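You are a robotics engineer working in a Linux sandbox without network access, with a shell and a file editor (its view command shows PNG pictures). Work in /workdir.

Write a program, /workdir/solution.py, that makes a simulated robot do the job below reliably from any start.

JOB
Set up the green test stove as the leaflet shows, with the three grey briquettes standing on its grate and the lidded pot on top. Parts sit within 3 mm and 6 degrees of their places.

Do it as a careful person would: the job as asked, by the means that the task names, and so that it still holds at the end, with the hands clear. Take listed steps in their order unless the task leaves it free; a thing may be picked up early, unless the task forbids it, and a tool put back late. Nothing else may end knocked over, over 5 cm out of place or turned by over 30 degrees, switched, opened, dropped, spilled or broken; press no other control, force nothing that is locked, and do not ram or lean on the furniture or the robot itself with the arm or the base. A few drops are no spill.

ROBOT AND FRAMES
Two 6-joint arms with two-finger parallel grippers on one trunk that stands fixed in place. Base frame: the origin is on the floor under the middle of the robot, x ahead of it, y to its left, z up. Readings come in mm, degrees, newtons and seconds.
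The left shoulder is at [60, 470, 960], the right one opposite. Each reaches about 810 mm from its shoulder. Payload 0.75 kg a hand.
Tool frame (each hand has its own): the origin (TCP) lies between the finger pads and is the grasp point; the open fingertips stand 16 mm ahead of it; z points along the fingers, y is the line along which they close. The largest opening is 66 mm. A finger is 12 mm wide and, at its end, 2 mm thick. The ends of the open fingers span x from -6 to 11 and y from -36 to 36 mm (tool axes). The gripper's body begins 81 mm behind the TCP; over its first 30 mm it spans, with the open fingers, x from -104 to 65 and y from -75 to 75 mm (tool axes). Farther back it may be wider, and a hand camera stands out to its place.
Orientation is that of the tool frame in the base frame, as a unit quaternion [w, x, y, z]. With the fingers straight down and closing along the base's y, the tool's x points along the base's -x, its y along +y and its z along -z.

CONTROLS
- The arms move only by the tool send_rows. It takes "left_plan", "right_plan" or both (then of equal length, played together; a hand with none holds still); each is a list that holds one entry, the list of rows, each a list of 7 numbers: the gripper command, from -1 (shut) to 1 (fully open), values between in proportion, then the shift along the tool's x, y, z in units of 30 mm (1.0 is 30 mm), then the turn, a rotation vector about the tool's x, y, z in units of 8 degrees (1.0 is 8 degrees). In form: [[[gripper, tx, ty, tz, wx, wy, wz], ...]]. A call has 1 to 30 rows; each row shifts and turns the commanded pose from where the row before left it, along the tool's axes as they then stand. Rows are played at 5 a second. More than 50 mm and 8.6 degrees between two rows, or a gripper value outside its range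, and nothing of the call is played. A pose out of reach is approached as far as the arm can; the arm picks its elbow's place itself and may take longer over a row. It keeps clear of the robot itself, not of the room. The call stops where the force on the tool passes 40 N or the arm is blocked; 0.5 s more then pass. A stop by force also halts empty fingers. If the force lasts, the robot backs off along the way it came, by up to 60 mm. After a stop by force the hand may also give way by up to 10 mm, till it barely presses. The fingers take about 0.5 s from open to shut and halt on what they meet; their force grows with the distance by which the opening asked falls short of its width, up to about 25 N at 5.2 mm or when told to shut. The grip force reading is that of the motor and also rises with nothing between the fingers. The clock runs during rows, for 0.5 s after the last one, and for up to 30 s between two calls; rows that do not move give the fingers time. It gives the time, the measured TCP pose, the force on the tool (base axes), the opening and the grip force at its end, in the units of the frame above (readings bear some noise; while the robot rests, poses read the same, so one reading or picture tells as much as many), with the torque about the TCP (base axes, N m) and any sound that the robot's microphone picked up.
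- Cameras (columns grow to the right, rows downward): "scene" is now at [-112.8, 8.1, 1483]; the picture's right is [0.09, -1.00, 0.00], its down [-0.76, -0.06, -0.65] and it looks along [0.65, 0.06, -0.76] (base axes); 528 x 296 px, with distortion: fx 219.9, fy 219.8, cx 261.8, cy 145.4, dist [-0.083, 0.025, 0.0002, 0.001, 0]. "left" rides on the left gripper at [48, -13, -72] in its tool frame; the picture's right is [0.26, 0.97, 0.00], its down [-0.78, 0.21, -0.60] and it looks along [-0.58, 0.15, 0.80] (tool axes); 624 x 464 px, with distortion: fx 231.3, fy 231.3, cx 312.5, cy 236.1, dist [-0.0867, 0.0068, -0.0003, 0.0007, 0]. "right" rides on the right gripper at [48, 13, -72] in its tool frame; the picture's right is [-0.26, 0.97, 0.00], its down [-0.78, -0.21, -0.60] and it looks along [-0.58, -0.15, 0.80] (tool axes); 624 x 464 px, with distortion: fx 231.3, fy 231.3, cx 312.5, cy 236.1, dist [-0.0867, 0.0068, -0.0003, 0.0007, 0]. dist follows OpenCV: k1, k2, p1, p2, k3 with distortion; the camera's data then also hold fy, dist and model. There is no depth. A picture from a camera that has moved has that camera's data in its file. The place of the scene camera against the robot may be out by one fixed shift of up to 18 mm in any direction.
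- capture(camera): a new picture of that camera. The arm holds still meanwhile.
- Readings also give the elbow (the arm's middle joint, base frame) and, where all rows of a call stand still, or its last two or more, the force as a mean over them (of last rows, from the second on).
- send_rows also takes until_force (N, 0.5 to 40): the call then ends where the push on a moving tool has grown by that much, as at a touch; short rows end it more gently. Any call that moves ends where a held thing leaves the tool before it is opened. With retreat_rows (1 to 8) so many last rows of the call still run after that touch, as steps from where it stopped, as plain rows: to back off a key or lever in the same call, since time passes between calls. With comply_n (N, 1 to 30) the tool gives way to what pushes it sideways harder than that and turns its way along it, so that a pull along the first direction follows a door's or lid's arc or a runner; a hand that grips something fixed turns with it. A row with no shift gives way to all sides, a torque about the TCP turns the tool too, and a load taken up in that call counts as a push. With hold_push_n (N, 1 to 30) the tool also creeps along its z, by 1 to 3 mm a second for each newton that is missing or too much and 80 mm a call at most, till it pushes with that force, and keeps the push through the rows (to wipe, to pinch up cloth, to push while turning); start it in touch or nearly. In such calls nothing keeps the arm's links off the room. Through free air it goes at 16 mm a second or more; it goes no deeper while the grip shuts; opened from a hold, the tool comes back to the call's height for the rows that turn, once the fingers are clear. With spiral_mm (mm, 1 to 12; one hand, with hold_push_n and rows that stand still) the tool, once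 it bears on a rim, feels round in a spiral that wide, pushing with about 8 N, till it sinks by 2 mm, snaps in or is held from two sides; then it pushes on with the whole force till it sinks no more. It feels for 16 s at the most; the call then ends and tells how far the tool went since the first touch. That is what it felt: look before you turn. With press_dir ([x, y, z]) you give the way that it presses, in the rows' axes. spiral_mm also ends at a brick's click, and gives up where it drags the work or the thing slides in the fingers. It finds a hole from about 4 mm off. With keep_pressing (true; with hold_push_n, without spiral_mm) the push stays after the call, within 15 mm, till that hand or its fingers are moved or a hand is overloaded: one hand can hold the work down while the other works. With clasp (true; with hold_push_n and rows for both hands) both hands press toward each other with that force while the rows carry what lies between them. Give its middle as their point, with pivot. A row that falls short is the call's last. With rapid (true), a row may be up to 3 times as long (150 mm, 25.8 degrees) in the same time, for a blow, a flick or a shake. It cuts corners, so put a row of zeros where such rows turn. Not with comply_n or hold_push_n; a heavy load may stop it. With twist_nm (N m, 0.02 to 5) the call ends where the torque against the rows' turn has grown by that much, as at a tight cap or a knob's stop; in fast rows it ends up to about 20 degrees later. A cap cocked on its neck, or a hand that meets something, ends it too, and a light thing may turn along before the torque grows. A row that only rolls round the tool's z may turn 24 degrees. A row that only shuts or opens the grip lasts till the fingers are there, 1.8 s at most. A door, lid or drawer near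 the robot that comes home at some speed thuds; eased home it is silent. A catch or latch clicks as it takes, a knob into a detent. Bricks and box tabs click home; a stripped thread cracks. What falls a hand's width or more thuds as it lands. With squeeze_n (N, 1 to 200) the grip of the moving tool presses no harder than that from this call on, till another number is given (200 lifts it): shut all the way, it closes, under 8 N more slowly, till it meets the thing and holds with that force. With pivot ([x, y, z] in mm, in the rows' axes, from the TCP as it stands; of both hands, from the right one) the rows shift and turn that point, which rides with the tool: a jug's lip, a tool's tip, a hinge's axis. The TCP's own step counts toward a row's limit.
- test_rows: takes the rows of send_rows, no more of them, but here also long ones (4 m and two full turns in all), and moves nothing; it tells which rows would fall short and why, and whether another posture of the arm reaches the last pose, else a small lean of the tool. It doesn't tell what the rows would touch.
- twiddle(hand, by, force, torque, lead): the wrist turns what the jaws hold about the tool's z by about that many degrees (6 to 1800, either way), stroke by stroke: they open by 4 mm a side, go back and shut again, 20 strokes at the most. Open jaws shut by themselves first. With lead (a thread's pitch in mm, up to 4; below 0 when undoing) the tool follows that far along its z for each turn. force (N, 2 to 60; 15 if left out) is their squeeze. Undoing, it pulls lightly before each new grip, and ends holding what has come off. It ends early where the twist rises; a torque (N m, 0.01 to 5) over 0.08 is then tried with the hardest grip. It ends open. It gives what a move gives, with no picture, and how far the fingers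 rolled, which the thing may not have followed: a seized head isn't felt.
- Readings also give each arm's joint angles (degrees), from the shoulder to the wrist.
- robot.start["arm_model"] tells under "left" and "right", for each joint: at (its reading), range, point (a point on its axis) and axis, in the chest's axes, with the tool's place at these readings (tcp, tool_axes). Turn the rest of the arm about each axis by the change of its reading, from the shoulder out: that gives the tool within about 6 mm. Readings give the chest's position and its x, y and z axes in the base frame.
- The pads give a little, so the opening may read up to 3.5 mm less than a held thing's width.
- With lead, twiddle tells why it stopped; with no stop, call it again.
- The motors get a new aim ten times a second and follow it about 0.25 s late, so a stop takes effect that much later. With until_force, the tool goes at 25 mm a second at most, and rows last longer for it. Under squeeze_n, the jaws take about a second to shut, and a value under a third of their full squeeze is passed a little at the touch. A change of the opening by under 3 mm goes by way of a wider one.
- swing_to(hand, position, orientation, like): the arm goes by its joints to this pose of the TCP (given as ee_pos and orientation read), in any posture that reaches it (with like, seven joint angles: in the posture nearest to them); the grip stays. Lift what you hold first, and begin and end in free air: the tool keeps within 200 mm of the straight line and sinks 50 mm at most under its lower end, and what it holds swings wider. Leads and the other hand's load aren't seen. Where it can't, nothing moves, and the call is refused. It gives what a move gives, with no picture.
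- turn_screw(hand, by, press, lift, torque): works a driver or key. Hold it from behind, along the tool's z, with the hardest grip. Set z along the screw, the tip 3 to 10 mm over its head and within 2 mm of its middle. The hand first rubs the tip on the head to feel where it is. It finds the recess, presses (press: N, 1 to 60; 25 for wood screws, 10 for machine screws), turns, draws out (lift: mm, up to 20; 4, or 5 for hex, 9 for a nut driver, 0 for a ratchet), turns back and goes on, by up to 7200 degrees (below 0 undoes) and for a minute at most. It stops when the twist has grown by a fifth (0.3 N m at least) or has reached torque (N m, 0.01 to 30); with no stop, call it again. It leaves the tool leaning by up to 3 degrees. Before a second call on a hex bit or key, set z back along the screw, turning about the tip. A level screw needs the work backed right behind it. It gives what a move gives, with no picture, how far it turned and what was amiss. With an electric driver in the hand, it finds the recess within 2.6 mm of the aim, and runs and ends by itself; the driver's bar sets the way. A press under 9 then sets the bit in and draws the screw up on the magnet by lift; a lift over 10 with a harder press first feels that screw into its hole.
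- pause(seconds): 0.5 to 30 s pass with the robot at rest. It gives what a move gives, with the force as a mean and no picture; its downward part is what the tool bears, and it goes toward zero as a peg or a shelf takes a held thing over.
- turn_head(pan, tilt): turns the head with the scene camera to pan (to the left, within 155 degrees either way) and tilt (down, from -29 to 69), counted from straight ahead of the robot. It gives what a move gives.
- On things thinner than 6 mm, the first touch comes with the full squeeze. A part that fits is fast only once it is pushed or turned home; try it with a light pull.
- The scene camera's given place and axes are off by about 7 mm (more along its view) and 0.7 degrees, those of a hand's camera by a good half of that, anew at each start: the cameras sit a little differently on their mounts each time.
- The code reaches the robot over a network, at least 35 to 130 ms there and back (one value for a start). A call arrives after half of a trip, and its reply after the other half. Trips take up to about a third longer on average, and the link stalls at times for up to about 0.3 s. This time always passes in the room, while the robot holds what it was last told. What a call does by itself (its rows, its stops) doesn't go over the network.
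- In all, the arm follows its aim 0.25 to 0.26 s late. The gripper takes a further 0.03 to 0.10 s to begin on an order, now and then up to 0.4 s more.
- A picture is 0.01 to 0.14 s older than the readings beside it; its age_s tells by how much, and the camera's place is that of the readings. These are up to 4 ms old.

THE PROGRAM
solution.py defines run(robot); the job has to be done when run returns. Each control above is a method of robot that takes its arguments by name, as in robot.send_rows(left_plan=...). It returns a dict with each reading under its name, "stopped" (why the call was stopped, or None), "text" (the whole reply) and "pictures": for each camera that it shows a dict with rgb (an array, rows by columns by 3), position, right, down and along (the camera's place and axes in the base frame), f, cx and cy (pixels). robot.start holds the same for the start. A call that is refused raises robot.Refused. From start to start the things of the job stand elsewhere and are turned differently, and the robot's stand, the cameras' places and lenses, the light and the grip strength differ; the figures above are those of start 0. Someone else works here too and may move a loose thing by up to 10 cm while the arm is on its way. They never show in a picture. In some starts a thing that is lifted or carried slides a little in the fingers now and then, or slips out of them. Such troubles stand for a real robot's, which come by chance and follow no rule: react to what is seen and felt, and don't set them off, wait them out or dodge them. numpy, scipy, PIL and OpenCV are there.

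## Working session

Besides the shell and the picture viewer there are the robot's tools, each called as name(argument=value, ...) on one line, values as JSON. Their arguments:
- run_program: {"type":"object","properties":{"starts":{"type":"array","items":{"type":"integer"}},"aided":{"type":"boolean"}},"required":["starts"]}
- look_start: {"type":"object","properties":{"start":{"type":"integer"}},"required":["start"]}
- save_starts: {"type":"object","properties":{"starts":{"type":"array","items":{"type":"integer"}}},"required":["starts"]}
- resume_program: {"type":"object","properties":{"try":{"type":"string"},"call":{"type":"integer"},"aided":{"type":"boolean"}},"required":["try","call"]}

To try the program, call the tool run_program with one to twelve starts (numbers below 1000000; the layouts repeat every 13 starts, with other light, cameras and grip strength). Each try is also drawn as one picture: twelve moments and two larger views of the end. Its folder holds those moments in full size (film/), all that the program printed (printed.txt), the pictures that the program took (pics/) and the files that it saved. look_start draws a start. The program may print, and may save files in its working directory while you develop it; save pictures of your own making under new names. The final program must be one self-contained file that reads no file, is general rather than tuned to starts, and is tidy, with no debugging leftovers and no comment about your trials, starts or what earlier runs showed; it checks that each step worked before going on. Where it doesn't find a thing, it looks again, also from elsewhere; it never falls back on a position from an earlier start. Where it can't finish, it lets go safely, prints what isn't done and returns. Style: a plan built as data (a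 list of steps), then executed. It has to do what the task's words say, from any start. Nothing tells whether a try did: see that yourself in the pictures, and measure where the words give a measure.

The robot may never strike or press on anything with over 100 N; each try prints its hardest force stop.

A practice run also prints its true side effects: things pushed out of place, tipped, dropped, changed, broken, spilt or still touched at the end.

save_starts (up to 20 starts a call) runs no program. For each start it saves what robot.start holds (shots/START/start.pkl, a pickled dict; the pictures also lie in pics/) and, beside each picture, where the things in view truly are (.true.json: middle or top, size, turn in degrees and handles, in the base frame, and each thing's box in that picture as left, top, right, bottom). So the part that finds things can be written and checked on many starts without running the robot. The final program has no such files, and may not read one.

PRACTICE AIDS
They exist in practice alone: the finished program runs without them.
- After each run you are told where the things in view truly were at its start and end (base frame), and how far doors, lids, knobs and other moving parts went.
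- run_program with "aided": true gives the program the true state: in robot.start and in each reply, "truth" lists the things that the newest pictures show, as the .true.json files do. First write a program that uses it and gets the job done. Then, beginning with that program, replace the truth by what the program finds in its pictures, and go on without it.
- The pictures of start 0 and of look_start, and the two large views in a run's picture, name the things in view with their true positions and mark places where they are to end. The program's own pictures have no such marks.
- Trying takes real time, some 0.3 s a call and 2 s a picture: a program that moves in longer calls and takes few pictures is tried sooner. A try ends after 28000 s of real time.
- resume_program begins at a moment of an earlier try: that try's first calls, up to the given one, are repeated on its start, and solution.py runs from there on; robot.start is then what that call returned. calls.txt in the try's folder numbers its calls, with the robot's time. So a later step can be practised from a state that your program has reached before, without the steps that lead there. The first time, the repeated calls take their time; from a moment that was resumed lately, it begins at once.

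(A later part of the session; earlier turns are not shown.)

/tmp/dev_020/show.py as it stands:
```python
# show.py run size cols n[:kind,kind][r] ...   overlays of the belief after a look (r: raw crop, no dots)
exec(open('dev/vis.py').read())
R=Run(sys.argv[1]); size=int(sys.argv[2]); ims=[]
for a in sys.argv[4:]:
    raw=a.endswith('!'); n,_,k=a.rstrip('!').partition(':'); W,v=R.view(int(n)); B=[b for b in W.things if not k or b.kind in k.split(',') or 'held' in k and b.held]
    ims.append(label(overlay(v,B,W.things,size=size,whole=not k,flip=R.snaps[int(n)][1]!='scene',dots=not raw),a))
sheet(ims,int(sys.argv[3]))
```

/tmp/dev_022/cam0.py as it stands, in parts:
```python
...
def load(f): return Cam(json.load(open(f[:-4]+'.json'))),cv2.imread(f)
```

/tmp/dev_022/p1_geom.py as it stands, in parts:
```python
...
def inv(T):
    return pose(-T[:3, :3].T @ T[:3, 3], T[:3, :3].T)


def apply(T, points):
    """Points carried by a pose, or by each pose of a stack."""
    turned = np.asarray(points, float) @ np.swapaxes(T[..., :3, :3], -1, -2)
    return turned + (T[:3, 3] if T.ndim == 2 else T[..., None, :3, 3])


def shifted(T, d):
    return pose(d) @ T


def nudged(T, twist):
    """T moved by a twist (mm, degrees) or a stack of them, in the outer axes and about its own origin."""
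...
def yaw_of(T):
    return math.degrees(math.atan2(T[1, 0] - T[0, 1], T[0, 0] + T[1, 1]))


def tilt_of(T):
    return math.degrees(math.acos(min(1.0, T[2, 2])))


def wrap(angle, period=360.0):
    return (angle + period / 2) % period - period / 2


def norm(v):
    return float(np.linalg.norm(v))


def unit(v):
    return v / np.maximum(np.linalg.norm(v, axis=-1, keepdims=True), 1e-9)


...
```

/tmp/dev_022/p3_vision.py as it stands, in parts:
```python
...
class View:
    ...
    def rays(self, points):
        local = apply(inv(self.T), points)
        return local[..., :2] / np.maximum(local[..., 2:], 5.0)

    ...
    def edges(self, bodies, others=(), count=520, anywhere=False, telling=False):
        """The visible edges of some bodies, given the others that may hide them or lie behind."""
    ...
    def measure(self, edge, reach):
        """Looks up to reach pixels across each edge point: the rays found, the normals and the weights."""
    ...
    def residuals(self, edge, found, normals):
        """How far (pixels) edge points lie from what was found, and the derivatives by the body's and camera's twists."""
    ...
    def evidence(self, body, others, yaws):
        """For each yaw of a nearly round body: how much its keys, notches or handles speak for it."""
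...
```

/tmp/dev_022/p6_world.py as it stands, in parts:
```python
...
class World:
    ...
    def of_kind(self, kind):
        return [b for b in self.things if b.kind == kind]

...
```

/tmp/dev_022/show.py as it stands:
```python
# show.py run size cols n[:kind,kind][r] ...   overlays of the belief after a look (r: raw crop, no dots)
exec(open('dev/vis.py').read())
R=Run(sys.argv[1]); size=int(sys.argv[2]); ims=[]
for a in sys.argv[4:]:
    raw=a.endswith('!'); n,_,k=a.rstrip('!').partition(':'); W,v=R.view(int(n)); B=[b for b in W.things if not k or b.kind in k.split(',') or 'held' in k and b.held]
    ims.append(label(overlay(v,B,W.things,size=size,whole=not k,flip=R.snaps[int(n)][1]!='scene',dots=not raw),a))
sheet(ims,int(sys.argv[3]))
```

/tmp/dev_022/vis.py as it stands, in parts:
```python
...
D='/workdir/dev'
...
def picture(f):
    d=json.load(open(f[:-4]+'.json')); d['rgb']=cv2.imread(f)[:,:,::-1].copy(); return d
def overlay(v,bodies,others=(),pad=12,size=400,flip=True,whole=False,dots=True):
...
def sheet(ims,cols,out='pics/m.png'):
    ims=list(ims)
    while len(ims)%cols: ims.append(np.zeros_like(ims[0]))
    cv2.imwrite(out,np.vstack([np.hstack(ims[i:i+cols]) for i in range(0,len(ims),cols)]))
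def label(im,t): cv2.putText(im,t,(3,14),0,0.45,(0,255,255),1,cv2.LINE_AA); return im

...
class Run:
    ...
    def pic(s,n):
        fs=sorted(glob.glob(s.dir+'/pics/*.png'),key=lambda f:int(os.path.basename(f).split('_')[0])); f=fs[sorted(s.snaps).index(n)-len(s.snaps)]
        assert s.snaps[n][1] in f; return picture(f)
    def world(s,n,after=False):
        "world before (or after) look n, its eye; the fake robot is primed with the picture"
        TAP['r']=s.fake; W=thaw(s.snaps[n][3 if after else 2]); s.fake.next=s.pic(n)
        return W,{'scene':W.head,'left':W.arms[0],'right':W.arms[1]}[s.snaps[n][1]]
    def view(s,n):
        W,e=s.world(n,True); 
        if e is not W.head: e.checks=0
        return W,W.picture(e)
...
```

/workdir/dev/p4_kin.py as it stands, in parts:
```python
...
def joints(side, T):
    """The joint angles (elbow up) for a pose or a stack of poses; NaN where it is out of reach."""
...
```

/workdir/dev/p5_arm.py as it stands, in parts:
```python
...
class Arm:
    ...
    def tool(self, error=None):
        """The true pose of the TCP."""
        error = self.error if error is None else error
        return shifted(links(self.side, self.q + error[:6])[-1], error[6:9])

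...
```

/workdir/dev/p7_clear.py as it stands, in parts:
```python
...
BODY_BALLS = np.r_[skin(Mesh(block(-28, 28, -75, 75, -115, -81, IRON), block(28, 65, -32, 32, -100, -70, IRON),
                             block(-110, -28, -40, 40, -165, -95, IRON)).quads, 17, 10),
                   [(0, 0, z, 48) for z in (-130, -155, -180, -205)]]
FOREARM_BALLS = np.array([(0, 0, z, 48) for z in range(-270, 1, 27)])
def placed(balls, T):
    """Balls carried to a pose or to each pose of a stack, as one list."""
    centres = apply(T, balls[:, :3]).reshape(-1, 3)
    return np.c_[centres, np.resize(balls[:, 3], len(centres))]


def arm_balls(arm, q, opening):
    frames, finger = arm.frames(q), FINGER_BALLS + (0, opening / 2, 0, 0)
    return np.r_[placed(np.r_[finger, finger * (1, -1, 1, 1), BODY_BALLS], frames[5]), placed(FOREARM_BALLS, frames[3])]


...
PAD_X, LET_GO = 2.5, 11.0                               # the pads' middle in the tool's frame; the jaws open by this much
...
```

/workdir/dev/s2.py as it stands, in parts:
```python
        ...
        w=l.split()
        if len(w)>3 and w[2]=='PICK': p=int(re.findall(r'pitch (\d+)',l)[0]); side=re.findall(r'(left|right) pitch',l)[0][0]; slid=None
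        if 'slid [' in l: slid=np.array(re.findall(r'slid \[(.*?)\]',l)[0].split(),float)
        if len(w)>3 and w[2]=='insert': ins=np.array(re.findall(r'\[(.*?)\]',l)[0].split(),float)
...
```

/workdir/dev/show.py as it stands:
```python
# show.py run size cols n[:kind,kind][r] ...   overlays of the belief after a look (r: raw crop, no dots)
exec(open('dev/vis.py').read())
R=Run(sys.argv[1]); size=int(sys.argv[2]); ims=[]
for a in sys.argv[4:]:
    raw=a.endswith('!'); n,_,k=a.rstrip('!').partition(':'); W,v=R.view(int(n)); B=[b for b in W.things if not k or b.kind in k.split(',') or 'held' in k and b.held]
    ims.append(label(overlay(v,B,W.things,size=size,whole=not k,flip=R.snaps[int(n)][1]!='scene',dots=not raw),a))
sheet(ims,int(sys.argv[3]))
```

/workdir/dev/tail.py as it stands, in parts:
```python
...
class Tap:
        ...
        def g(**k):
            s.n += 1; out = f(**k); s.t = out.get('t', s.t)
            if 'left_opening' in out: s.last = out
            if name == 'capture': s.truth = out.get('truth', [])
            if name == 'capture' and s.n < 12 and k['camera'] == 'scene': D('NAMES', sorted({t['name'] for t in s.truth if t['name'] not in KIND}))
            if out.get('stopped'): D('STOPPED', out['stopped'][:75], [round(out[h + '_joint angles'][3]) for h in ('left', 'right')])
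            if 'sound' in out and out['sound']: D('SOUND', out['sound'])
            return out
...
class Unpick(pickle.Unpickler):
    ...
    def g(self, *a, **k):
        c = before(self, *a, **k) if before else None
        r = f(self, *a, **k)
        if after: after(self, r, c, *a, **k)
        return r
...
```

run_program(starts=[31], aided=true)

```text
start 31: the program ran to its end; ended at 79 s after 640 calls; force stops 0; side effects: none; picture: runs/027_start31/film.png
truly, at the start (base frame, mm): silver ash pan middle [359.0, -182.0, 764.0], turned -16.0 degrees; black grate middle [458.0, 281.0, 774.0], turned -94.0 degrees; grey test briquette middle [395.0, -52.0, 783.0], turned -147.0 degrees; grey test briquette middle [381.0, -308.0, 783.0], turned -37.0 degrees; grey test briquette middle [501.0, -243.0, 783.0], turned -130.0 degrees; clay fire ring middle [501.0, -96.0, 787.0], turned -89.0 degrees; black pot rest middle [366.0, 283.0, 770.0], turned 34.0 degrees; black pot rest middle [288.0, 269.0, 770.0], turned -139.0 degrees; black pot rest middle [305.0, 94.0, 770.0], turned -175.0 degrees; silver test pot middle [611.0, 291.0, 780.0], turned -93.0 degrees; silver pot lid middle [634.0, -250.0, 768.0], turned -87.0 degrees; green stove body middle [450.0, 100.0, 785.0], turned -45.0 degrees; pink serving spoon middle [647.0, 38.0, 757.0], turned 166.0 degrees; stove leaflet middle [423.0, 565.0, 883.0], turned -90.0 degrees
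truly, at the end (base frame, mm): silver ash pan middle [359.0, -182.0, 764.0], turned -16.0 degrees; black grate middle [458.0, 281.0, 774.0], turned -94.0 degrees; grey test briquette middle [395.0, -52.0, 783.0], turned -147.0 degrees; grey test briquette middle [381.0, -308.0, 783.0], turned -37.0 degrees; grey test briquette middle [501.0, -243.0, 783.0], turned -130.0 degrees; clay fire ring middle [501.0, -96.0, 787.0], turned -89.0 degrees; black pot rest middle [366.0, 283.0, 770.0], turned 34.0 degrees; black pot rest middle [288.0, 269.0, 770.0], turned -139.0 degrees; black pot rest middle [305.0, 94.0, 770.0], turned -175.0 degrees; silver test pot middle [611.0, 291.0, 780.0], turned -93.0 degrees; silver pot lid middle [634.0, -250.0, 768.0], turned -87.0 degrees; stove leaflet middle [423.0, 565.0, 883.0], turned -90.0 degrees
```

```bash
cd /workdir && cat > /tmp/a.py <<'E'
exec(open('dev/vis.py').read())
O=pickle.load(open('runs/027_start31/self.pkl','rb'))
arm=Run('023_start31').world(371,True)[1]; arm.error=arm.error*0
for side,name,y,z,hi,why,T in O:
    if side!='left' and name!='q30': continue
    arm.side=side; q=joints(side,T)
    if 'body' not in why: print(side[0],name,y,z,hi,why[40:80]); continue
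    B=arm_balls(arm,q,33); H=B[:-len(FOREARM_BALLS)]; F=B[-len(FOREARM_BALLS):]
    i=(H[:,0]-H[:,3]).argmin(); D=placed(BODY_BALLS[:-4],T); j=D[:,0].argmin()
    print(side[0],name,y,z,'x',round(hi),'hand',H[i].round(),'block',D[j,:3].round(),'wrist',F[-1,:3].round())
E
python3 /tmp/a.py
```

```text
l q0 250 770 x 205 hand [140. 218. 870.  10.] block [140. 218. 870.] wrist [205. 250. 970.]
l q0 250 850 x 190 hand [125. 218. 920.  10.] block [125. 218. 950.] wrist [ 190.  250. 1050.]
l q0 250 950 105.0 
l q0 170 770 x 205 hand [140. 138. 870.  10.] block [140. 138. 870.] wrist [205. 170. 970.]
l q0 170 850 x 190 hand [125. 138. 942.  10.] block [125. 138. 950.] wrist [ 190.  170. 1050.]
l q0 170 950 105.0 
l q0 90 770 x 205 hand [140.  58. 870.  10.] block [140.  58. 870.] wrist [205.  90. 970.]
l q0 90 850 x 190 hand [125.  58. 950.  10.] block [125.  58. 950.] wrist [ 190.   90. 1050.]
l q0 90 950 105.0 
l q0 0 770 x 205 hand [140. -32. 870.  10.] block [140. -32. 870.] wrist [205.  -0. 970.]
l q0 0 850 x 190 hand [125. -32. 950.  10.] block [125. -32. 950.] wrist [ 190.    0. 1050.]
l q0 0 950 420 w 1: the arm is stretched; short by 47.0
l q0 -100 770 420 w 1: the arm is stretched; short by 165.
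l q0 -100 850 420 w 1: the arm is stretched; short by 161.
l q0 -100 950 420 w 1: the arm is stretched; short by 160.
l q30 250 770 x 275 hand [172. 250. 948.  48.] block [169. 218. 824.] wrist [175. 250. 943.]
l q30 250 850 x 180 hand [  78.  250. 1028.   48.] block [ 74. 218. 904.] wrist [  80.  250. 1023.]
l q30 250 950 105.0 
l q30 170 770 x 275 hand [173. 170. 948.  48.] block [169. 138. 824.] wrist [175. 170. 943.]
l q30 170 850 x 180 hand [  78.  170. 1028.   48.] block [ 74. 138. 904.] wrist [  80.  170. 1023.]
l q30 170 950 105.0 
l q30 90 770 x 275 hand [172.  90. 948.  48.] block [169.  58. 824.] wrist [175.  90. 943.]
l q30 90 850 x 180 hand [  78.   90. 1028.   48.] block [ 74.  58. 904.] wrist [  80.   90. 1023.]
l q30 90 950 105.0 
l q30 0 770 x 275 hand [172.  -0. 948.  48.] block [169. -32. 824.] wrist [175.  -0. 943.]
l q30 0 850 x 180 hand [  77.    0. 1028.   48.] block [ 74. -32. 904.] wrist [  80.    0. 1023.]
l q30 0 950 105.0 
l q30 -100 770 420 w 1: joint 2 at its end (1 is at the sho
l q30 -100 850 420 w 1: joint 2 at its end (1 is at the sho
l q30 -100 950 420 w 1: the arm is stretched; short by 96.0
l s0 250 770 x 240 hand [165. 222. 885.  10.] block [165. 222. 885.] wrist [240. 250. 970.]
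l s0 250 850 x 215 hand [140. 222. 931.  10.] block [140. 222. 965.] wrist [ 215.  250. 1050.]
l s0 250 950 105.0 
l s0 170 770 x 240 hand [165. 198. 885.  10.] block [165. 142. 885.] wrist [240. 170. 970.]
l s0 170 850 x 215 hand [140. 142. 965.  10.] block [140. 142. 965.] wrist [ 215.  170. 1050.]
l s0 170 950 105.0 
l s0 90 770 x 240 hand [165. 118. 858.  10.] block [165.  62. 885.] wrist [240.  90. 970.]
l s0 90 850 x 210 hand [135.  62. 965.  10.] block [135.  62. 965.] wrist [ 210.   90. 1050.]
l s0 90 950 105.0 
l s0 0 770 x 240 hand [165.  20. 851.  10.] block [165. -28. 885.] wrist [240.   0. 970.]
l s0 0 850 x 210 hand [135. -28. 965.  10.] block [135. -28. 965.] wrist [ 210.   -0. 1050.]
l s0 0 950 420 w 1: the arm is stretched; short by 38.0
l s0 -100 770 420 w 1: the arm is stretched; short by 148.
l s0 -100 850 420 w 1: the arm is stretched; short by 150.
l s0 -100 950 420 w 1: the arm is stretched; short by 148.
l s30 250 770 295.0 : joint 6 at its end (1 is at the should
l s30 250 850 x 205 hand [ 94. 255. 936.  10.] block [ 94. 255. 936.] wrist [ 134.  321. 1023.]
l s30 250 950 105.0 
l s30 170 770 375.0 : the arm can't take that pose from this
l s30 170 850 x 205 hand [ 94. 175. 936.  10.] block [ 94. 175. 936.] wrist [ 134.  241. 1023.]
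l s30 170 950 105.0 
l s30 90 770 x 270 hand [159.  95. 856.  10.] block [159.  95. 856.] wrist [199. 161. 943.]
l s30 90 850 x 205 hand [ 94.  95. 936.  10.] block [ 94.  95. 936.] wrist [ 134.  161. 1023.]
l s30 90 950 105.0 
l s30 0 770 x 270 hand [159.   5. 856.  10.] block [159.   5. 856.] wrist [199.  71. 943.]
l s30 0 850 x 205 hand [ 94.   5. 936.  10.] block [ 94.   5. 936.] wrist [ 134.   71. 1023.]
l s30 0 950 105.0 
l s30 -100 770 x 270 hand [159. -95. 856.  10.] block [159. -95. 856.] wrist [199. -29. 943.]
l s30 -100 850 x 205 hand [ 94. -95. 936.  10.] block [ 94. -95. 936.] wrist [ 134.  -29. 1023.]
l s30 -100 950 105.0 
l p0 250 770 x 230 hand [115. 230. 935.  10.] block [115. 230. 935.] wrist [230. 250. 970.]
l p0 250 850 x 200 hand [  85.  230. 1015.   10.] block [  85.  230. 1015.] wrist [ 200.  250. 1050.]
l p0 250 950 105.0 
l p0 170 770 x 230 hand [115. 150. 935.  10.] block [115. 150. 935.] wrist [230. 170. 970.]
l p0 170 850 x 200 hand [  85.  150. 1015.   10.] block [  85.  150. 1015.] wrist [ 200.  170. 1050.]
l p0 170 950 105.0 
l p0 90 770 x 230 hand [115.  70. 935.  10.] block [115.  70. 935.] wrist [230.  90. 970.]
l p0 90 850 x 200 hand [  85.   70. 1015.   10.] block [  85.   70. 1015.] wrist [ 200.   90. 1050.]
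l p0 90 950 105.0 
l p0 0 770 x 230 hand [115. -20. 935.  10.] block [115. -20. 935.] wrist [230.  -0. 970.]
l p0 0 850 x 200 hand [  85.  -20. 1015.   10.] block [  85.  -20. 1015.] wrist [ 200.    0. 1050.]
l p0 0 950 420 w 1: the arm is stretched; short by 35.0
l p0 -100 770 420 w 1: the arm is stretched; short by 137.
l p0 -100 850 420 w 1: the arm is stretched; short by 137.
l p0 -100 950 420 w 1: the arm is stretched; short by 140.
r q30 250 770 x 275 hand [ 172. -250.  948.   48.] block [ 169. -282.  824.] wrist [ 175. -250.  943.]
r q30 250 850 x 180 hand [  78. -250. 1028.   48.] block [  74. -282.  904.] wrist [  80. -250. 1023.]
r q30 250 950 105.0 
r q30 170 770 x 275 hand [ 173. -170.  948.   48.] block [ 169. -202.  824.] wrist [ 175. -170.  943.]
r q30 170 850 x 180 hand [  78. -170. 1028.   48.] block [  74. -202.  904.] wrist [  80. -170. 1023.]
r q30 170 950 105.0 
r q30 90 770 x 275 hand [172. -90. 948.  48.] block [ 169. -122.  824.] wrist [175. -90. 943.]
r q30 90 850 x 180 hand [  78.  -90. 1028.   48.] block [  74. -122.  904.] wrist [  80.  -90. 1023.]
r q30 90 950 105.0 
r q30 0 770 x 275 hand [172.   0. 948.  48.] block [169. -32. 824.] wrist [175.   0. 943.]
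r q30 0 850 x 180 hand [  77.   -0. 1028.   48.] block [ 74. -32. 904.] wrist [  80.    0. 1023.]
r q30 0 950 105.0 
r q30 -100 770 420 ow 1: joint 2 at its end (1 is at the sh
r q30 -100 850 420 ow 1: joint 2 at its end (1 is at the sh
r q30 -100 950 420 ow 1: the arm is stretched; short by 99.
```

View /workdir/runs/027_start31/film.png

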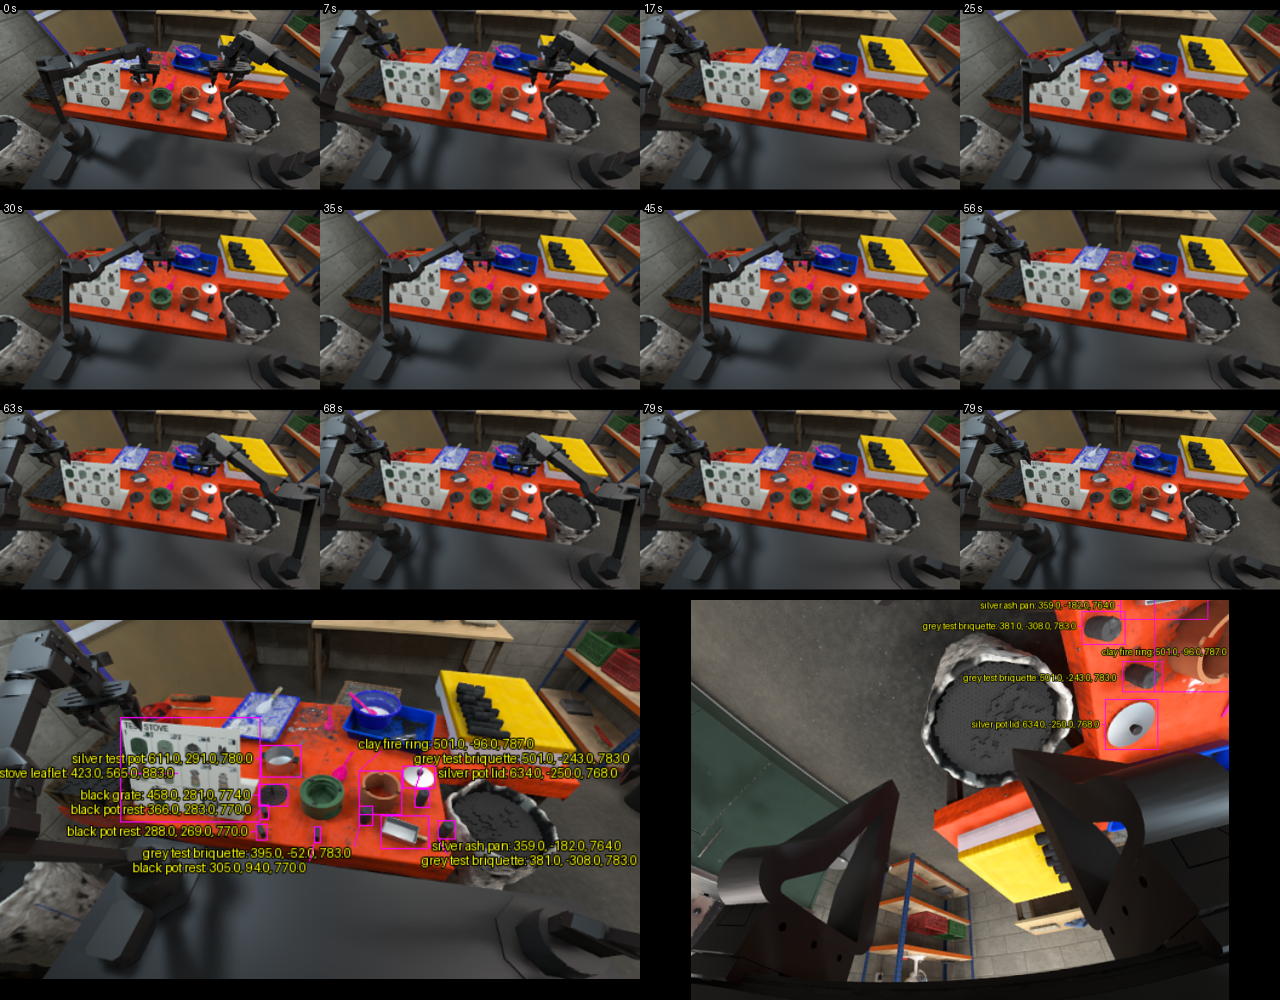

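```bash
cd /workdir; grep -v "aim \[" runs/023_start36/diag.txt | sed -n '/lay the grate/,/first briquette/p' | cut -c1-170 | head -34; echo; grep -v "^.\{0,14\}jaws" runs/023_start27/diag.txt | sed -n '/fire ring/,$p' | cut -c1-170 | head -48
```

```text
 141  260 STEP lay the grate in its recess
 141  260 PICK grate [446.9 270.8 750.1] left pitch 20 w 12 cost 1.1 to goal
 147  279   jaws 34 -> 34.0
 148  279   look left st81 le88 pa64 po2! gr78 re88 re88
 148  279 FORGET pot [684.3 186.9 750.1] 0.02 53
 148  279 TROUBLE the pot is not where it was
 148  279   again
 153  290   look scene st89 le77 ri84 pa93 li97 gr91 br100 br98 br79 re93 re90 re84
 153  290   found po(686,189,92) missing []
 153  290 PICK grate [447.1 270.8 750.3] left pitch 20 w 12 cost 1.1 to goal
 157  302   jaws 34 -> 34.0
 158  302   look left st86 le86 ri94 pa53 gr89 re85 re90
 160  305   look left st78 le96 pa54 gr79 re84 re77 po27!
 160  305 FORGET pot [685.7 188.9 750. ] 0.27 98
 160  305 TROUBLE the pot is not where it was
 160  305   again
 165  316   look scene st87 le76 ri84 pa93 li97 gr94 br97 br98 br85 re93 re88 re86
 165  316   found po(685,189,93) missing []
 165  316 PICK grate [447.2 270.7 750.5] left pitch 20 w 12 cost 1.1 to goal
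 169  327   jaws 34 -> 34.0
 170  327   look left st85 le89 pa51 gr88 re87 re90
 172  329   look left st79 le90 pa52 gr77 re87 re78 po23!
 172  329 FORGET pot [685.5 188.7 750. ] 0.23 98
 172  329 TROUBLE the pot is not where it was
 172  329   again
 177  340   look scene st87 le77 ri84 pa90 li97 gr93 br100 br100 br84 re93 re93 re86
 177  340   found po(686,189,93) missing []
 177  340 PICK grate [447.3 270.7 750.6] left pitch 20 w 12 cost 1.1 to goal
 181  351   jaws 34 -> 34.0
 182  351   look left st85 le86 ri84 pa58 gr93 re85 re92
 184  353   look left st78 le91 pa55 gr85 re83 re80 po23!
 184  353 FORGET pot [685.8 188.9 750. ] 0.23 97
 184  353 TROUBLE the pot is not where it was
 184  353   again

 307  557 STEP set the fire ring on the keys
 307  557 PICK ring [489.5 -88.  750.3] right pitch 0 w 10 cost 6.8 to [345. -30. 750.]
 312  574   look right st87 ri68 li95 gr79 br74 br73 br90
 314  576   look right st86 ri57 li88 po84 gr77 br58 br73 br89
 318  581   look right st95 ri57 li90 po96 br84
 319  585   weight ring 14.4
 320  585   look right RI69 li95 br74 | slid [ 1.6 -0.1  0.3 -0.1  0.1  0.7] tilt 0.5 true 1
 322  588   look right RI74 | slid [ 1.6 -0.1  0.3 -0.1  0.1  0.7] tilt 0.0 true 0 off [ 0.6  0.5 83.6]
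 324  591   look right st93 RI69 li97 | slid [ 1.6 -0.1  0.3 -0.1  0.1  0.7] tilt 0.3 true 0 off [-0.3 -0.3 45. ]
 326  593   look right st100 RI71 li79 br69 | slid [ 1.6 -0.2  0.3 -0.1  0.1  0.7] tilt 0.2 true 0 off [-0.5  0.1 15.5]
 327  596     aim [0. 0. 2.] at [-0.9  0.1  2.1] q [41. 74.]
 328  597     aim [ 0.   0.  -2.5] at [-0.6  0.3  0.9] q [41. 74.]
 329  597   look right st100 RI71 li78 | slid [ 2.1 -0.3  0.2 -0.   0.2  0.9] tilt 0.1 true 0 off [-0.4 -0.6  1.2]
 329  597   insert table True [-0.4 -0.6  1.2]
 333  602   look right st92 ri67 li84 br46
 333  602 PUT ring [0.9 0.4 0.1] 
 333  602   again
 333  602 PICK ring [345.2 -30.8 750.4] left pitch 0 w 10 cost 1.4 to goal
 340  621   look left st58 ri67 pa64 li51
 342  624   look left ri66 pa65
 346  628   look left ri52
 347  632   weight ring 12.7
 348  632   look left st50 RI57 pa61 | slid [ 0.8 -0.6  0.9  0.5  0.2 -0.3] tilt 0.7 true 1
 350  637   look left st87 RI51 pa65 po59 gr52 br30! br70 br45! | slid [ 0.8 -0.5  0.9  0.5  0.2 -0.3] tilt 0.3 true 1 off [ 0.5 -0.9 84. ]
 352  640   look left st84 RI49 gr45 br41! br68 br59 | slid [ 0.9 -0.5  0.9  0.5  0.2 -0.3] tilt 0.6 true 1 off [-2.1 -0.5 42.5]
 354  643   look left st62 RI55 gr50 br50 br33! br49 | slid [ 0.9 -0.5  0.9  0.5  0.2 -0.3] tilt 0.2 true 1 off [-0.4 -0.3 11.8]
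 359  651     aim [ 0. -0.  7.] at [ 0.3  0.3 10.2] q [36. 70.]
 360  653     aim [ 0. -0.  1.] at [ 2.3  0.2 10.2] q [36. 70.]
 360  653   insert ring False [ 2.3  0.2 10.2]
 362  655   look left st66 RI55 gr33! br50 br36! br51 | slid [ 2.1 -0.8  1.   0.8  1.3 -0.3] tilt 1.3 true 1 off [-1.8 -0.3 14.7]
 365  660     aim [0.7 0.7 7. ] at [ 1.7  0.8 10.1] q [35. 71.]
 366  661     aim [0.7 0.7 1. ] at [ 2.7  0.8 10.2] q [35. 72.]
 366  661   insert ring False [ 2.7  0.8 10.2]
 368  663   look left st60 RI54 gr43! br47 br34! br45 | slid [ 3.2 -1.1  1.   1.   2.3 -0.2] tilt 1.4 true 1 off [-2.3 -0.6 12.1]
 370  667     aim [-0.7 -0.7  7. ] at [-1.  -1.1 10.2] q [34. 73.]
 371  669     aim [-0.7 -0.7  1. ] at [ 0.7 -1.2 10.1] q [34. 73.]
 371  669   insert ring False [ 0.7 -1.2 10.1]
 373  671   look left st61 RI54 gr41! br47 br42! br58 | slid [ 3.9 -1.   0.9  1.   3.  -0.1] tilt 0.8 true 1 off [-2.3 -0.3 15.5]
 378  678     aim [ 0. -0.  7.] at [ 1.5 -0.5  9.9] q [34. 73.]
 379  680     aim [ 0. -0.  1.] at [ 3.5 -0.6 10.2] q [34. 73.]
 379  680   insert ring False [ 3.5 -0.6 10.2]
 382  683   look left st63 RI57 gr44! br48 br41! br66 | slid [ 5.1 -1.4  0.9  1.3  4.2  0.5] tilt 0.9 true 1 off [ 1.4  0.8 17.6]
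 386  690     aim [1.4 1.4 7. ] at [ 2.4  2.2 10. ] q [34. 74.]
 387  692     aim [1.4 1.4 1. ] at [ 4.5  2.  10.1] q [34. 74.]
 387  692   insert ring False [ 4.5  2.  10.1]
 388  694 TROUBLE the ring does not go in
 388  694   again
 391  701   look left st73 le97 RI28! re65 re89 | slid [ 5.1 -1.3  0.8  1.3  4.2  0.5] tilt 0.3 true 1 off [-0.8  1.  84.6]
```

```bash
cd /workdir && grep -n "found\|sure" runs/023_start27/diag.txt | cut -c1-200; cat > /tmp/a.py <<'E'
exec(open('dev/vis.py').read())
R=Run('023_start27')
for n in (312,333,342,354):
    W,eye=R.world(n,True)
    print(n,[(b.kind,b.T[:2,3].round(1),round(yaw_of(b.T),1)) for b in W.things if b.kind in('ring','stove')],[(t['name'],t['centre'],t['yaw']) for t in R.snaps[n][4] if 'ring' in t['name'] or 'body' in t['name']])
R=Run('023_start36')
W,eye=R.world(160,True); print([(b.kind,b.T[:3,3].round(1),round(yaw_of(b.T),1)) for b in W.things if b.kind in('pot','stove')],[(t['name'],t['centre'],t['yaw']) for t in R.snaps[160][4]+R.snaps[153][4] if 'test pot' in t['name'] or 'body' in t['name']])
E
python3 /tmp/a.py; python3 dev/show.py 023_start27 480 2 342 354 && cp pics/m.png pics/m1.png && python3 dev/show.py 023_start36 480 2 148 160 && python3 -c "
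import cv2,numpy as np
cv2.imwrite('pics/m.png',np.vstack([cv2.imread('pics/m1.png')[50:430],cv2.imread('pics/m.png')[50:430]]))"
```

```text
3:   8   20   found st(467,105,-42) le(436,575,2) ri(495,-89,115) pa(366,-208,-11) li(652,-97,-0) po(646,300,10) gr(477,287,-0) br(337,-72,0) br(482,-232,-0) br(497,-295,-0) re(310,166,27) re(359,285,
5:  14   49   sure stove -42
49:  78  152 TROUBLE the right arm stopped in row 5 (right hand): the force on the tool passed its limit at 40 N (the readings are from after the stop); the commanded pose is now the measured one
62:  93  181 TROUBLE the right arm stopped in row 5 (right hand): the force on the tool passed its limit at 40 N (the readings are from after the stop); the commanded pose is now the measured one
72: 106  206   sure pot 5
87: 133  249   sure ring 170
274: 422  749 TROUBLE the left arm stopped in row 22 (left hand): the force on the tool passed its limit at 40 N (the readings are from after the stop); the commanded pose is now the measured one
276: 424  751 TROUBLE the left arm stopped in row 4 (left hand): the force on the tool passed its limit at 40 N (the readings are from after the stop); the commanded pose is now the measured one
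295: 453  795 TROUBLE the left arm stopped in row 9 (left hand): the force on the tool passed its limit at 40 N (the readings are from after the stop); the commanded pose is now the measured one
297: 455  797 TROUBLE the left arm stopped in row 5 (left hand): the force on the tool passed its limit at 40 N (the readings are from after the stop); the commanded pose is now the measured one
299: 457  799 TROUBLE the left arm stopped in row 4 (left hand): the force on the tool passed its limit at 40 N (the readings are from after the stop); the commanded pose is now the measured one
312 [('stove', array([465.2, 104. ]), -45.4), ('ring', array([489.5, -88. ]), 169.1)] [('clay fire ring', [476.0, -92.0, 787.0], -89.0), ('green stove body', [450.0, 100.0, 785.0], -45.0)]
333 [('stove', array([465.2, 104. ]), -45.4), ('ring', array([345.2, -30.8]), 29.9)] [('clay fire ring', [332.0, -35.0, 787.0], -110.0), ('green stove body', [450.0, 100.0, 785.0], -45.0)]
342 [('stove', array([465.1, 103.9]), -45.4), ('ring', array([345.4, -30.5]), 30.1)] [('clay fire ring', [332.0, -35.0, 787.0], -110.0), ('green stove body', [450.0, 100.0, 785.0], -45.0)]
354 [('stove', array([464.2, 103. ]), -45.3), ('ring', array([463.8, 103.1]), 74.7)] [('clay fire ring', [450.0, 100.0, 860.0], -62.0), ('green stove body', [450.0, 100.0, 785.0], -45.0)]
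[('stove', array([440.1,  98.9, 749.7]), -45.7), ('pot', array([685.7, 188.9, 750. ]), 92.5)] [('silver test pot', [696.0, 191.0, 780.0], -86.0), ('green stove body', [450.0, 100.0, 785.0], -45.0), ('silver test pot', [696.0, 191.0, 780.0], -86.0)]
```

View /workdir/pics/m.png

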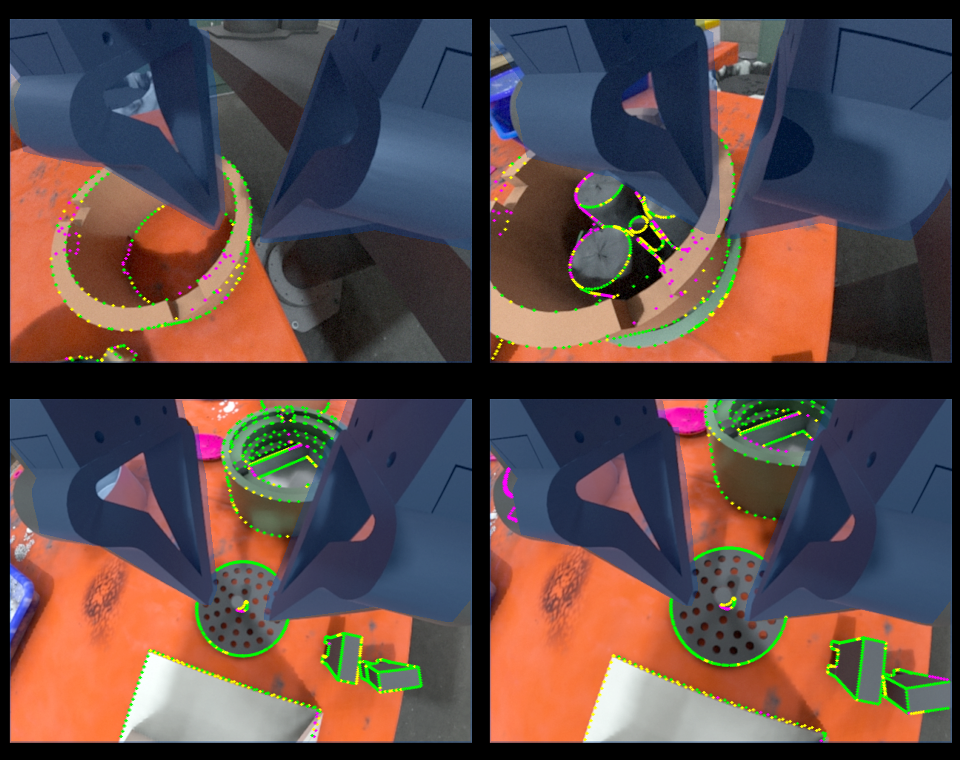

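```bash
cd /workdir && cat > /tmp/a.py <<'E'
exec(open('dev/vis.py').read())
R=Run('023_start27')
yaws=np.arange(0,120,2.5)
for n in sorted(R.snaps):
    if not(100<n<135 or 310<n<347): continue
    W,v=R.view(n); b=W.of_kind('ring')[0]
    if b.seen<20: continue
    e=v.evidence(b,W.things,yaws); i=e.argmax(); t=[t['yaw']%120 for t in R.snaps[n][4] if 'ring' in t['name']]
    print(n,'d%.0f'%norm(b.T[:3,3]-v.T[:3,3]),'best',yaws[i],'%.0f'%e[i],'lead %.0f'%(e[i]-e[np.abs(wrap(yaws-yaws[i],120))>10].max()),t,end=' | ')
print()
for d in sorted(glob.glob('runs/02[23]_*')):
    R=Run(d[5:]); ns=sorted(R.snaps)
    for a,b,c in zip(ns,ns[1:],ns[2:]):
        Wc,ec=R.world(c,False) if False else (None,None)
    L=open(d+'/diag.txt').read().split('\n'); o=[]
    for i,l in enumerate(L):
        if 'PICK pot' in l:
            lk=[int(x.split()[0]) for x in L[i:i+9] if ' look ' in x][:4]
            if len(lk)<4: continue
            ty=[[t['yaw'] for t in R.snaps[n][4] if 'test pot' in t['name']] for n in lk]
            W,e=R.world(lk[2]); p=W.of_kind('pot')[0]; R.fake.next=R.pic(lk[2]); W.picture(e); g=inv(p.T)@e.tool()
            if e.opening<5 and all(ty): print(d[5:],'at %.1f'%(np.degrees(np.arctan2(*apply(g,(PAD_X,0,0))[1::-1]))%180),'closing %.1f'%(np.degrees(np.arctan2(g[1,1],g[0,1]))%180),'pitch %.0f'%tilt_of(g@np.diag([1,1,-1,1])),'bel-true %.1f'%wrap(yaw_of(p.T)-ty[1][0],180),'turn',ty[2][0]-ty[1][0],ty[3][0]-ty[1][0],'open',e.opening)
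E
python3 /tmp/a.py; grep -h "slid \[" runs/02[23]_*/diag.txt | awk '{for(i=1;i<=NF;i++) if($i=="true" && $(i+1)>=3) print}' | grep -v " GR\| RE" | sed 's/ [a-z][a-z][0-9]*!\?//g' | cut -c1-130 | head -12; grep -n "rough" dev/p[12]*.py | cut -c1-220
```

```text
120 d320 best 52.5 25 lead 12 [31.0] | 122 d300 best 45.0 25 lead 14 [31.0] | 133 d273 best 52.5 27 lead 16 [31.0] | 312 d240 best 30.0 46 lead 5 [31.0] | 314 d199 best 30.0 28 lead 7 [31.0] | 318 d165 best 75.0 -1 lead 0 [28.0] | 320 d165 best 27.5 25 lead 23 [27.0] | 322 d165 best 20.0 58 lead 19 [10.0] | 324 d165 best 20.0 50 lead 21 [10.0] | 326 d165 best 20.0 41 lead 9 [10.0] | 329 d165 best 20.0 29 lead 8 [10.0] | 333 d218 best 52.5 39 lead 11 [10.0] | 340 d231 best 67.5 38 lead 1 [10.0] | 342 d189 best 62.5 48 lead 23 [10.0] | 346 d156 best 12.5 26 lead 17 [13.0] | 
 182  342  okght BR79 |id [ 1.4  0.1 -4.   1.3  2.4  0.4]lt 0.5ue 3f [ 1.5  2.5 84.6]
 184  345  okght BR78 |id [ 1.5  0.1 -3.8  1.3  2.4  0.4]lt 0.1ue 3f [-0.2  1.3 45.8]
 186  348  okght BR76 |id [ 1.5  0.1 -3.8  1.3  2.4  0.4]lt 0.2ue 3f [ 0.4  0.6 15.5]
 192  355  okght BR67 |id [ 1.5  0.1 -3.7  1.3  2.4  0.4]lt 0.2ue 3f [-0.4  1.6  1.9]
 262  473  okft BR63 |id [ 2.5  0.9 -5.1 -0.5  5.2  0.6]lt 0.2ue 5f [ 0.9  0.7 13. ]
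 269  482  okft BR67 |id [ 2.5  0.9 -5.1 -0.5  5.2  0.6]lt 0.4ue 4f [-0.9  0.4  0.9]
 167  316  okght BR82 |id [ 2.5  0.1 -3.4 -0.1  3.3 -0. ]lt 0.1ue 3f [ 0.3 -1.  15.4]
 173  324  okght BR76 |id [ 2.5  0.1 -3.4 -0.1  3.3 -0. ]lt 0.6ue 4f [1.1 1.2 1.7]
 334  559  okft RI83 |id [ 3.8  1.4  1.7 -0.8  2.6 -1.7]lt 2.5ue 3f [ 0.7  6.7 77.9]
 505  880  okft PO4! |id [ 0. -0. -0. -0.  0.  0.]lt 0.7ue 3
 507  886  okft PO6! |id [-0.   0.1 -0.  -0.  -0.  -0. ]lt 0.7ue 3f [-3.1  2.7 42.7]
 510  891  okft PO62 |id [-0.9 -1.8 -2.7  3.8 -2.9  0.7]lt 3.2ue 4f [-3.2  2.2 85.7]
dev/p1_geom.py:95:    """A profile of (radius, height), anticlockwise, turned about z: fully or through an arc."""
dev/p1_geom.py:111:    """Coloured quads, with the edges that two of them share. The real thing may differ from it by rough mm."""
dev/p1_geom.py:113:    def __init__(self, *solids, rough=0.5):
dev/p1_geom.py:114:        self.rough, quads, edges = rough, [], []
dev/p2_parts.py:44:                block(-32, 32, -36, 67.5, 0, 2, steel), block(-6.3, 6.3, -70, -38, 8, 26, WOOD), rough=0.8)
dev/p2_parts.py:54:    "briquette": Mesh(lathe([(0, 0), (12, 0), (17.7, 6.5), (17.7, 60), (16.4, 64.4), (0, 66)], (75, 80, 88), step=15), rough=1.5),
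dev/p2_parts.py:60:                    block(-93, 96.5, -210, 210, 0, 3, PAPER), rough=2.0),Traceback (most recent call last):
  File "/tmp/a.py", line 12, in <module>
    R=Run(d[5:]); ns=sorted(R.snaps)
  File "<string>", line 47, in __init__
ValueError: too many values to unpack (expected 2)
```

```bash
cd /workdir && grep -H "BR.*slid" runs/023_*/diag.txt | awk '{print $1,$2}' | sed 's/runs.023_start//; s/.diag.txt://' | awk '{if($1!=p||$2>q+30) printf "%s:%s ",$1,$2; p=$1; q=$2}'; grep -l "slid \[ 1.4  0.1 -4" runs/02[23]*/diag.txt; cat > /tmp/a.py <<'E'
exec(open('dev/vis.py').read())
ims=[]
for s in (26,30,32,34):
    R=Run('023_start%d'%s); L=[l for l in open(R.dir+'/diag.txt') if ' BR' in l and 'slid' in l and 'off' not in l]
    for l in L[:2]:
        n=int(l.split()[0]); W,v=R.view(n); B=[b for b in W.things if b.held]
        ims.append(label(overlay(v,B,W.things,size=320,pad=14),'%d:%d p%.0f'%(s,n,tilt_of(inv(B[0].T)@[a for a in W.arms if a.load][0].tool()@np.diag([1,1,-1,1])))))
sheet(ims,4)
E
python3 /tmp/a.py
```

```text
26:30 26:179 27:28 27:153 28:26 28:157 29:139 30:105 31:27 31:162 32:117 33:30 33:159 34:33 34:94 34:198 35:133 36:27 36:297 38:158 runs/023_start26/diag.txt
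```

View /workdir/pics/m.png

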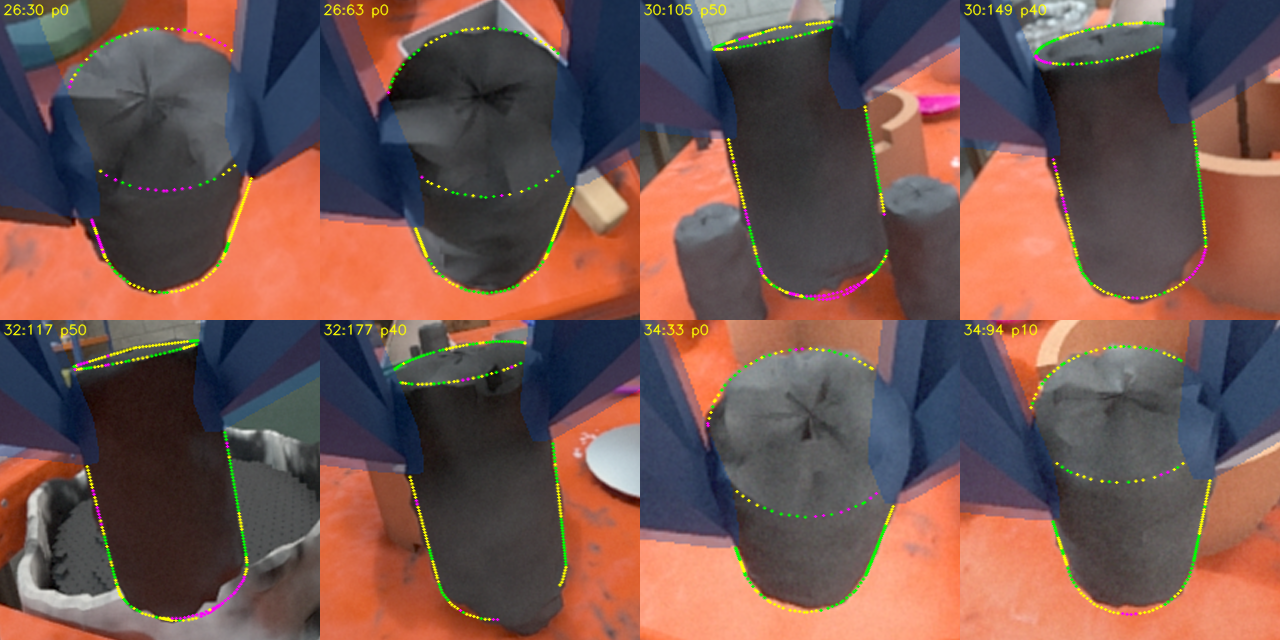

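```bash
cd /workdir && cat > dev/s3.py <<'E'
# signed residuals (mm, outward +) of held briquettes at their true in-hand pose
exec(open('dev/vis.py').read())
import re,collections
S=collections.defaultdict(list)
for d in sorted(glob.glob('runs/023_*')):
    R=Run(d[5:]); held=[]
    for l in open(d+'/diag.txt'):
        if 'PICK' in l: held=[]; pitch=int(re.findall(r'pitch (\d+)',l)[0])
        if ' BR' in l and 'slid' in l and np.abs(np.array(re.findall(r'slid \[(.*?)\]',l)[0].split(),float)).max()<1: held.append(int(l.split()[0]))
        if 'PUT briq' in l and 'fwd' in l and len(held)>3:
            b,t=[np.array(x.split(),float) for x in re.findall(r'\[(.*?)\]',l)[2:4]]
            for n in held[:2]:
                W,v=R.view(n); arm=[a for a in W.arms if a.load][0]; B=arm.load
                x=unit(-arm.tool()[:3,0]*(1,1,0)); B.T=shifted(B.T,(t-b)[0]*x+(t-b)[1]*np.cross((0,0,1),x))
                e=v.edges([B],W.things)[0]; f,nr,w=v.measure(e,6); err=v.residuals(e,f,nr)[0]
                P=apply(B.T,e.points); out=np.sign(((v.rays(P)-v.rays(apply(B.T,e.points*(0.8,0.8,0.8)+(0,0,6.6))))*nr).sum(1))
                mm=-err*out*np.linalg.norm(P-v.T[:3,3],axis=1)/v.f[0]/(1+(v.rays(P)**2).sum(1))**0.5
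                far=(e.points[:,:2]@apply(inv(B.T),v.T[:3,3])[:2])<0
                for name,m in (('base',e.points[:,2]<1),('bevel',(e.points[:,2]>=1)&(e.points[:,2]<7)),('low',(e.points[:,2]>=7)&(e.points[:,2]<30)),('high',(e.points[:,2]>=30)&(e.points[:,2]<59)),('topfar',(e.points[:,2]>=59)&far),('topnear',(e.points[:,2]>=59)&~far)):
                    if (m&(w>0.3)).sum()>5: S[name,pitch>25].append(np.median(mm[m&(w>0.3)]))
for k in sorted(S): print(k,len(S[k]),'%.2f +- %.2f'%(np.mean(S[k]),np.std(S[k])))
E
python3 dev/s3.py; sed -n '111,171p' dev/p1_geom.py; grep -n "ring\|def .*ring" dev/p2_parts.py | cut -c1-200
```

```text
('base', True) 33 0.25 +- 0.83
('bevel', False) 26 0.20 +- 0.52
('bevel', True) 48 0.46 +- 0.59
('high', False) 24 0.69 +- 0.64
('high', True) 50 0.93 +- 0.59
('low', False) 26 0.64 +- 0.55
('low', True) 50 0.37 +- 0.49
('topfar', False) 28 -0.43 +- 0.33
('topfar', True) 38 0.03 +- 0.38
('topnear', False) 24 -0.35 +- 0.43
('topnear', True) 50 -0.21 +- 0.37
    """Coloured quads, with the edges that two of them share. The real thing may differ from it by rough mm."""

    def __init__(self, *solids, rough=0.5):
        self.rough, quads, edges = rough, [], []
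        for solid in solids:
            sides = {}
            for corners, colour in solid:
                c = np.array(corners)
                if norm(np.cross(c[2] - c[0], c[3] - c[1])) < 1e-6:
                    continue
                for k in range(4):
                    ends = frozenset(tuple(np.round(c[i], 3)) for i in (k, (k + 1) % 4))
                    if len(ends) == 2:
                        sides.setdefault(ends, []).append((len(quads), k))
                quads.append((c, colour))
            edges += [(*s[0], s[1][0]) for s in sides.values() if len(s) == 2]
        self.quads = np.array([q for q, _ in quads])
        self.colours = np.array([c for _, c in quads])
        self.normals = unit(np.cross(self.quads[:, 2] - self.quads[:, 0], self.quads[:, 3] - self.quads[:, 1]))
        self.face, self.corner, self.other = np.array(edges).T
        self.ends = np.stack([self.quads[self.face, self.corner], self.quads[self.face, (self.corner + 1) % 4]], 1)
        self.crease = (self.normals[self.face] * self.normals[self.other]).sum(1) < 0.8
        middles = self.ends.mean(1)
        circles = np.round(np.c_[np.hypot(middles[:, 0], middles[:, 1]), middles[:, 2]])
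        _, circle, count = np.unique(circles, axis=0, return_inverse=True, return_counts=True)
        hollow = self.colours.sum(1) == 0
        self.telling = (count[circle.ravel()] < 36) | hollow[self.face] | hollow[self.other]    # not the same all round

    def outline(self, eye, spacing):
        """Points on the creases and contours that face an eye, with their directions and whether they tell the yaw."""
        sight = eye - self.ends.mean(1)
        a, b = ((self.normals[f] * sight).sum(1) > 0 for f in (self.face, self.other))
        shown = np.flatnonzero((a != b) | (self.crease & a))
        run = self.ends[shown, 1] - self.ends[shown, 0]
        reached = np.r_[0, np.cumsum(np.linalg.norm(run, axis=1))]
        marks = np.arange(spacing / 2, reached[-1], spacing)
        k = np.searchsorted(reached, marks) - 1
        part = (marks - reached[k]) / (reached[k + 1] - reached[k])
        return self.ends[shown[k], 0] + run[k] * part[:, None], unit(run[k]), self.telling[shown[k]]


def cast(quads, rays):
    """For rays (x, y, 1) from the origin: the nearest quad that each meets (or -1), and its depth."""
    index = np.flatnonzero(quads[:, :, 2].min(1) > 5)
    corners = quads[index, :, :2] / quads[index, :, 2:]
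    low, high = corners.min(1), corners.max(1)
    near = (high >= rays.min(0)).all(1) & (low <= rays.max(0)).all(1)
    index, corners, low, high = index[near], corners[near], low[near], high[near]
    r, q = np.nonzero((rays[:, :1] >= low[:, 0]) & (rays[:, :1] <= high[:, 0])
                      & (rays[:, 1:] >= low[:, 1]) & (rays[:, 1:] <= high[:, 1]))
    a = corners[q] - rays[r, None]
    b = np.roll(a, -1, 1)
    side = a[..., 0] * b[..., 1] - a[..., 1] * b[..., 0]
    within = (side >= -1e-12).all(1) | (side <= 1e-12).all(1)
    r, q = r[within], index[q[within]]
    n = np.cross(quads[q, 2] - quads[q, 0], quads[q, 3] - quads[q, 1])
    z = (n * quads[q, 0]).sum(1) / ((n[:, :2] * rays[r]).sum(1) + n[:, 2] + 1e-12)
    order = np.argsort(-z)
    face, depth = np.full(len(rays), -1), np.full(len(rays), np.inf)
    face[r[order]], depth[r[order]] = q[order], z[order]
    return face, depth
27:def ring_mesh():
49:    "ring": ring_mesh(),
```

```bash
cd /workdir && sed -n '27,38p' dev/p2_parts.py; cat > /tmp/a.py <<'E'
exec(open('dev/vis.py').read())
R=Run('023_start27'); yaws=np.arange(0,120,2.5); ims=[]
for n,ys in ((342,(10,62.5)),(133,(31,52.5))):
    W,v=R.view(n); b=W.of_kind('ring')[0]; print(v.evidence(b,W.things,yaws)[::2].round().astype(int))
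    for y in ys:
        b.T=nudged(b.T,(0,0,0,0,0,y-yaw_of(b.T))); f=v.edges; v.edges=lambda B,o,f=f: f(B,o,telling=True)
        ims.append(label(overlay(v,[b],W.things,size=330,pad=25),'%d %.0f'%(n,y))); del v.edges
sheet(ims,4)
E
python3 /tmp/a.py
```

```text
def ring_mesh():
    colours = [(330, 185, 135), (330, 185, 135), (235, 165, 125), (290, 170, 120)]
    return Mesh(*[lathe([(55.6, low), (65.3, low), (65.3, high), (55.6, high)], colours, (a + first, a + last), 8.3)
                  for a in THIRDS for low, high, first, last in ((0, RING_H, 8.2, 111.8), (8, NOTCH_Z, -8.2, 8.2))])


def pot_mesh():
    wall = lathe([(0, 0), (57, 0), (57, POT_H), (55, POT_H), (55, 3), (0, 3)],
                 [(300, 130, 100), (330, 150, 120), (150, 160, 170), (190, 200, 215), (185, 205, 215), (185, 205, 215)])
    return Mesh(wall, *[block(56, 76.5, -15, 15, 41, 48.5, (50, 54, 58), flat(0, 0, 0, a)) for a in (0, 180)])


[ 4 11 25  9 -4 -8 -7 -5 -3 19 24 22 46 21 34 10  4  7 -1 -1  8 -4 -1  5]
[-4 -4 -4 -4 -3 -3 -3 -2 -2 10 27 16 13 11  6 -3 -2 -2 -2 -2 -3 -3 -5 -4]
```

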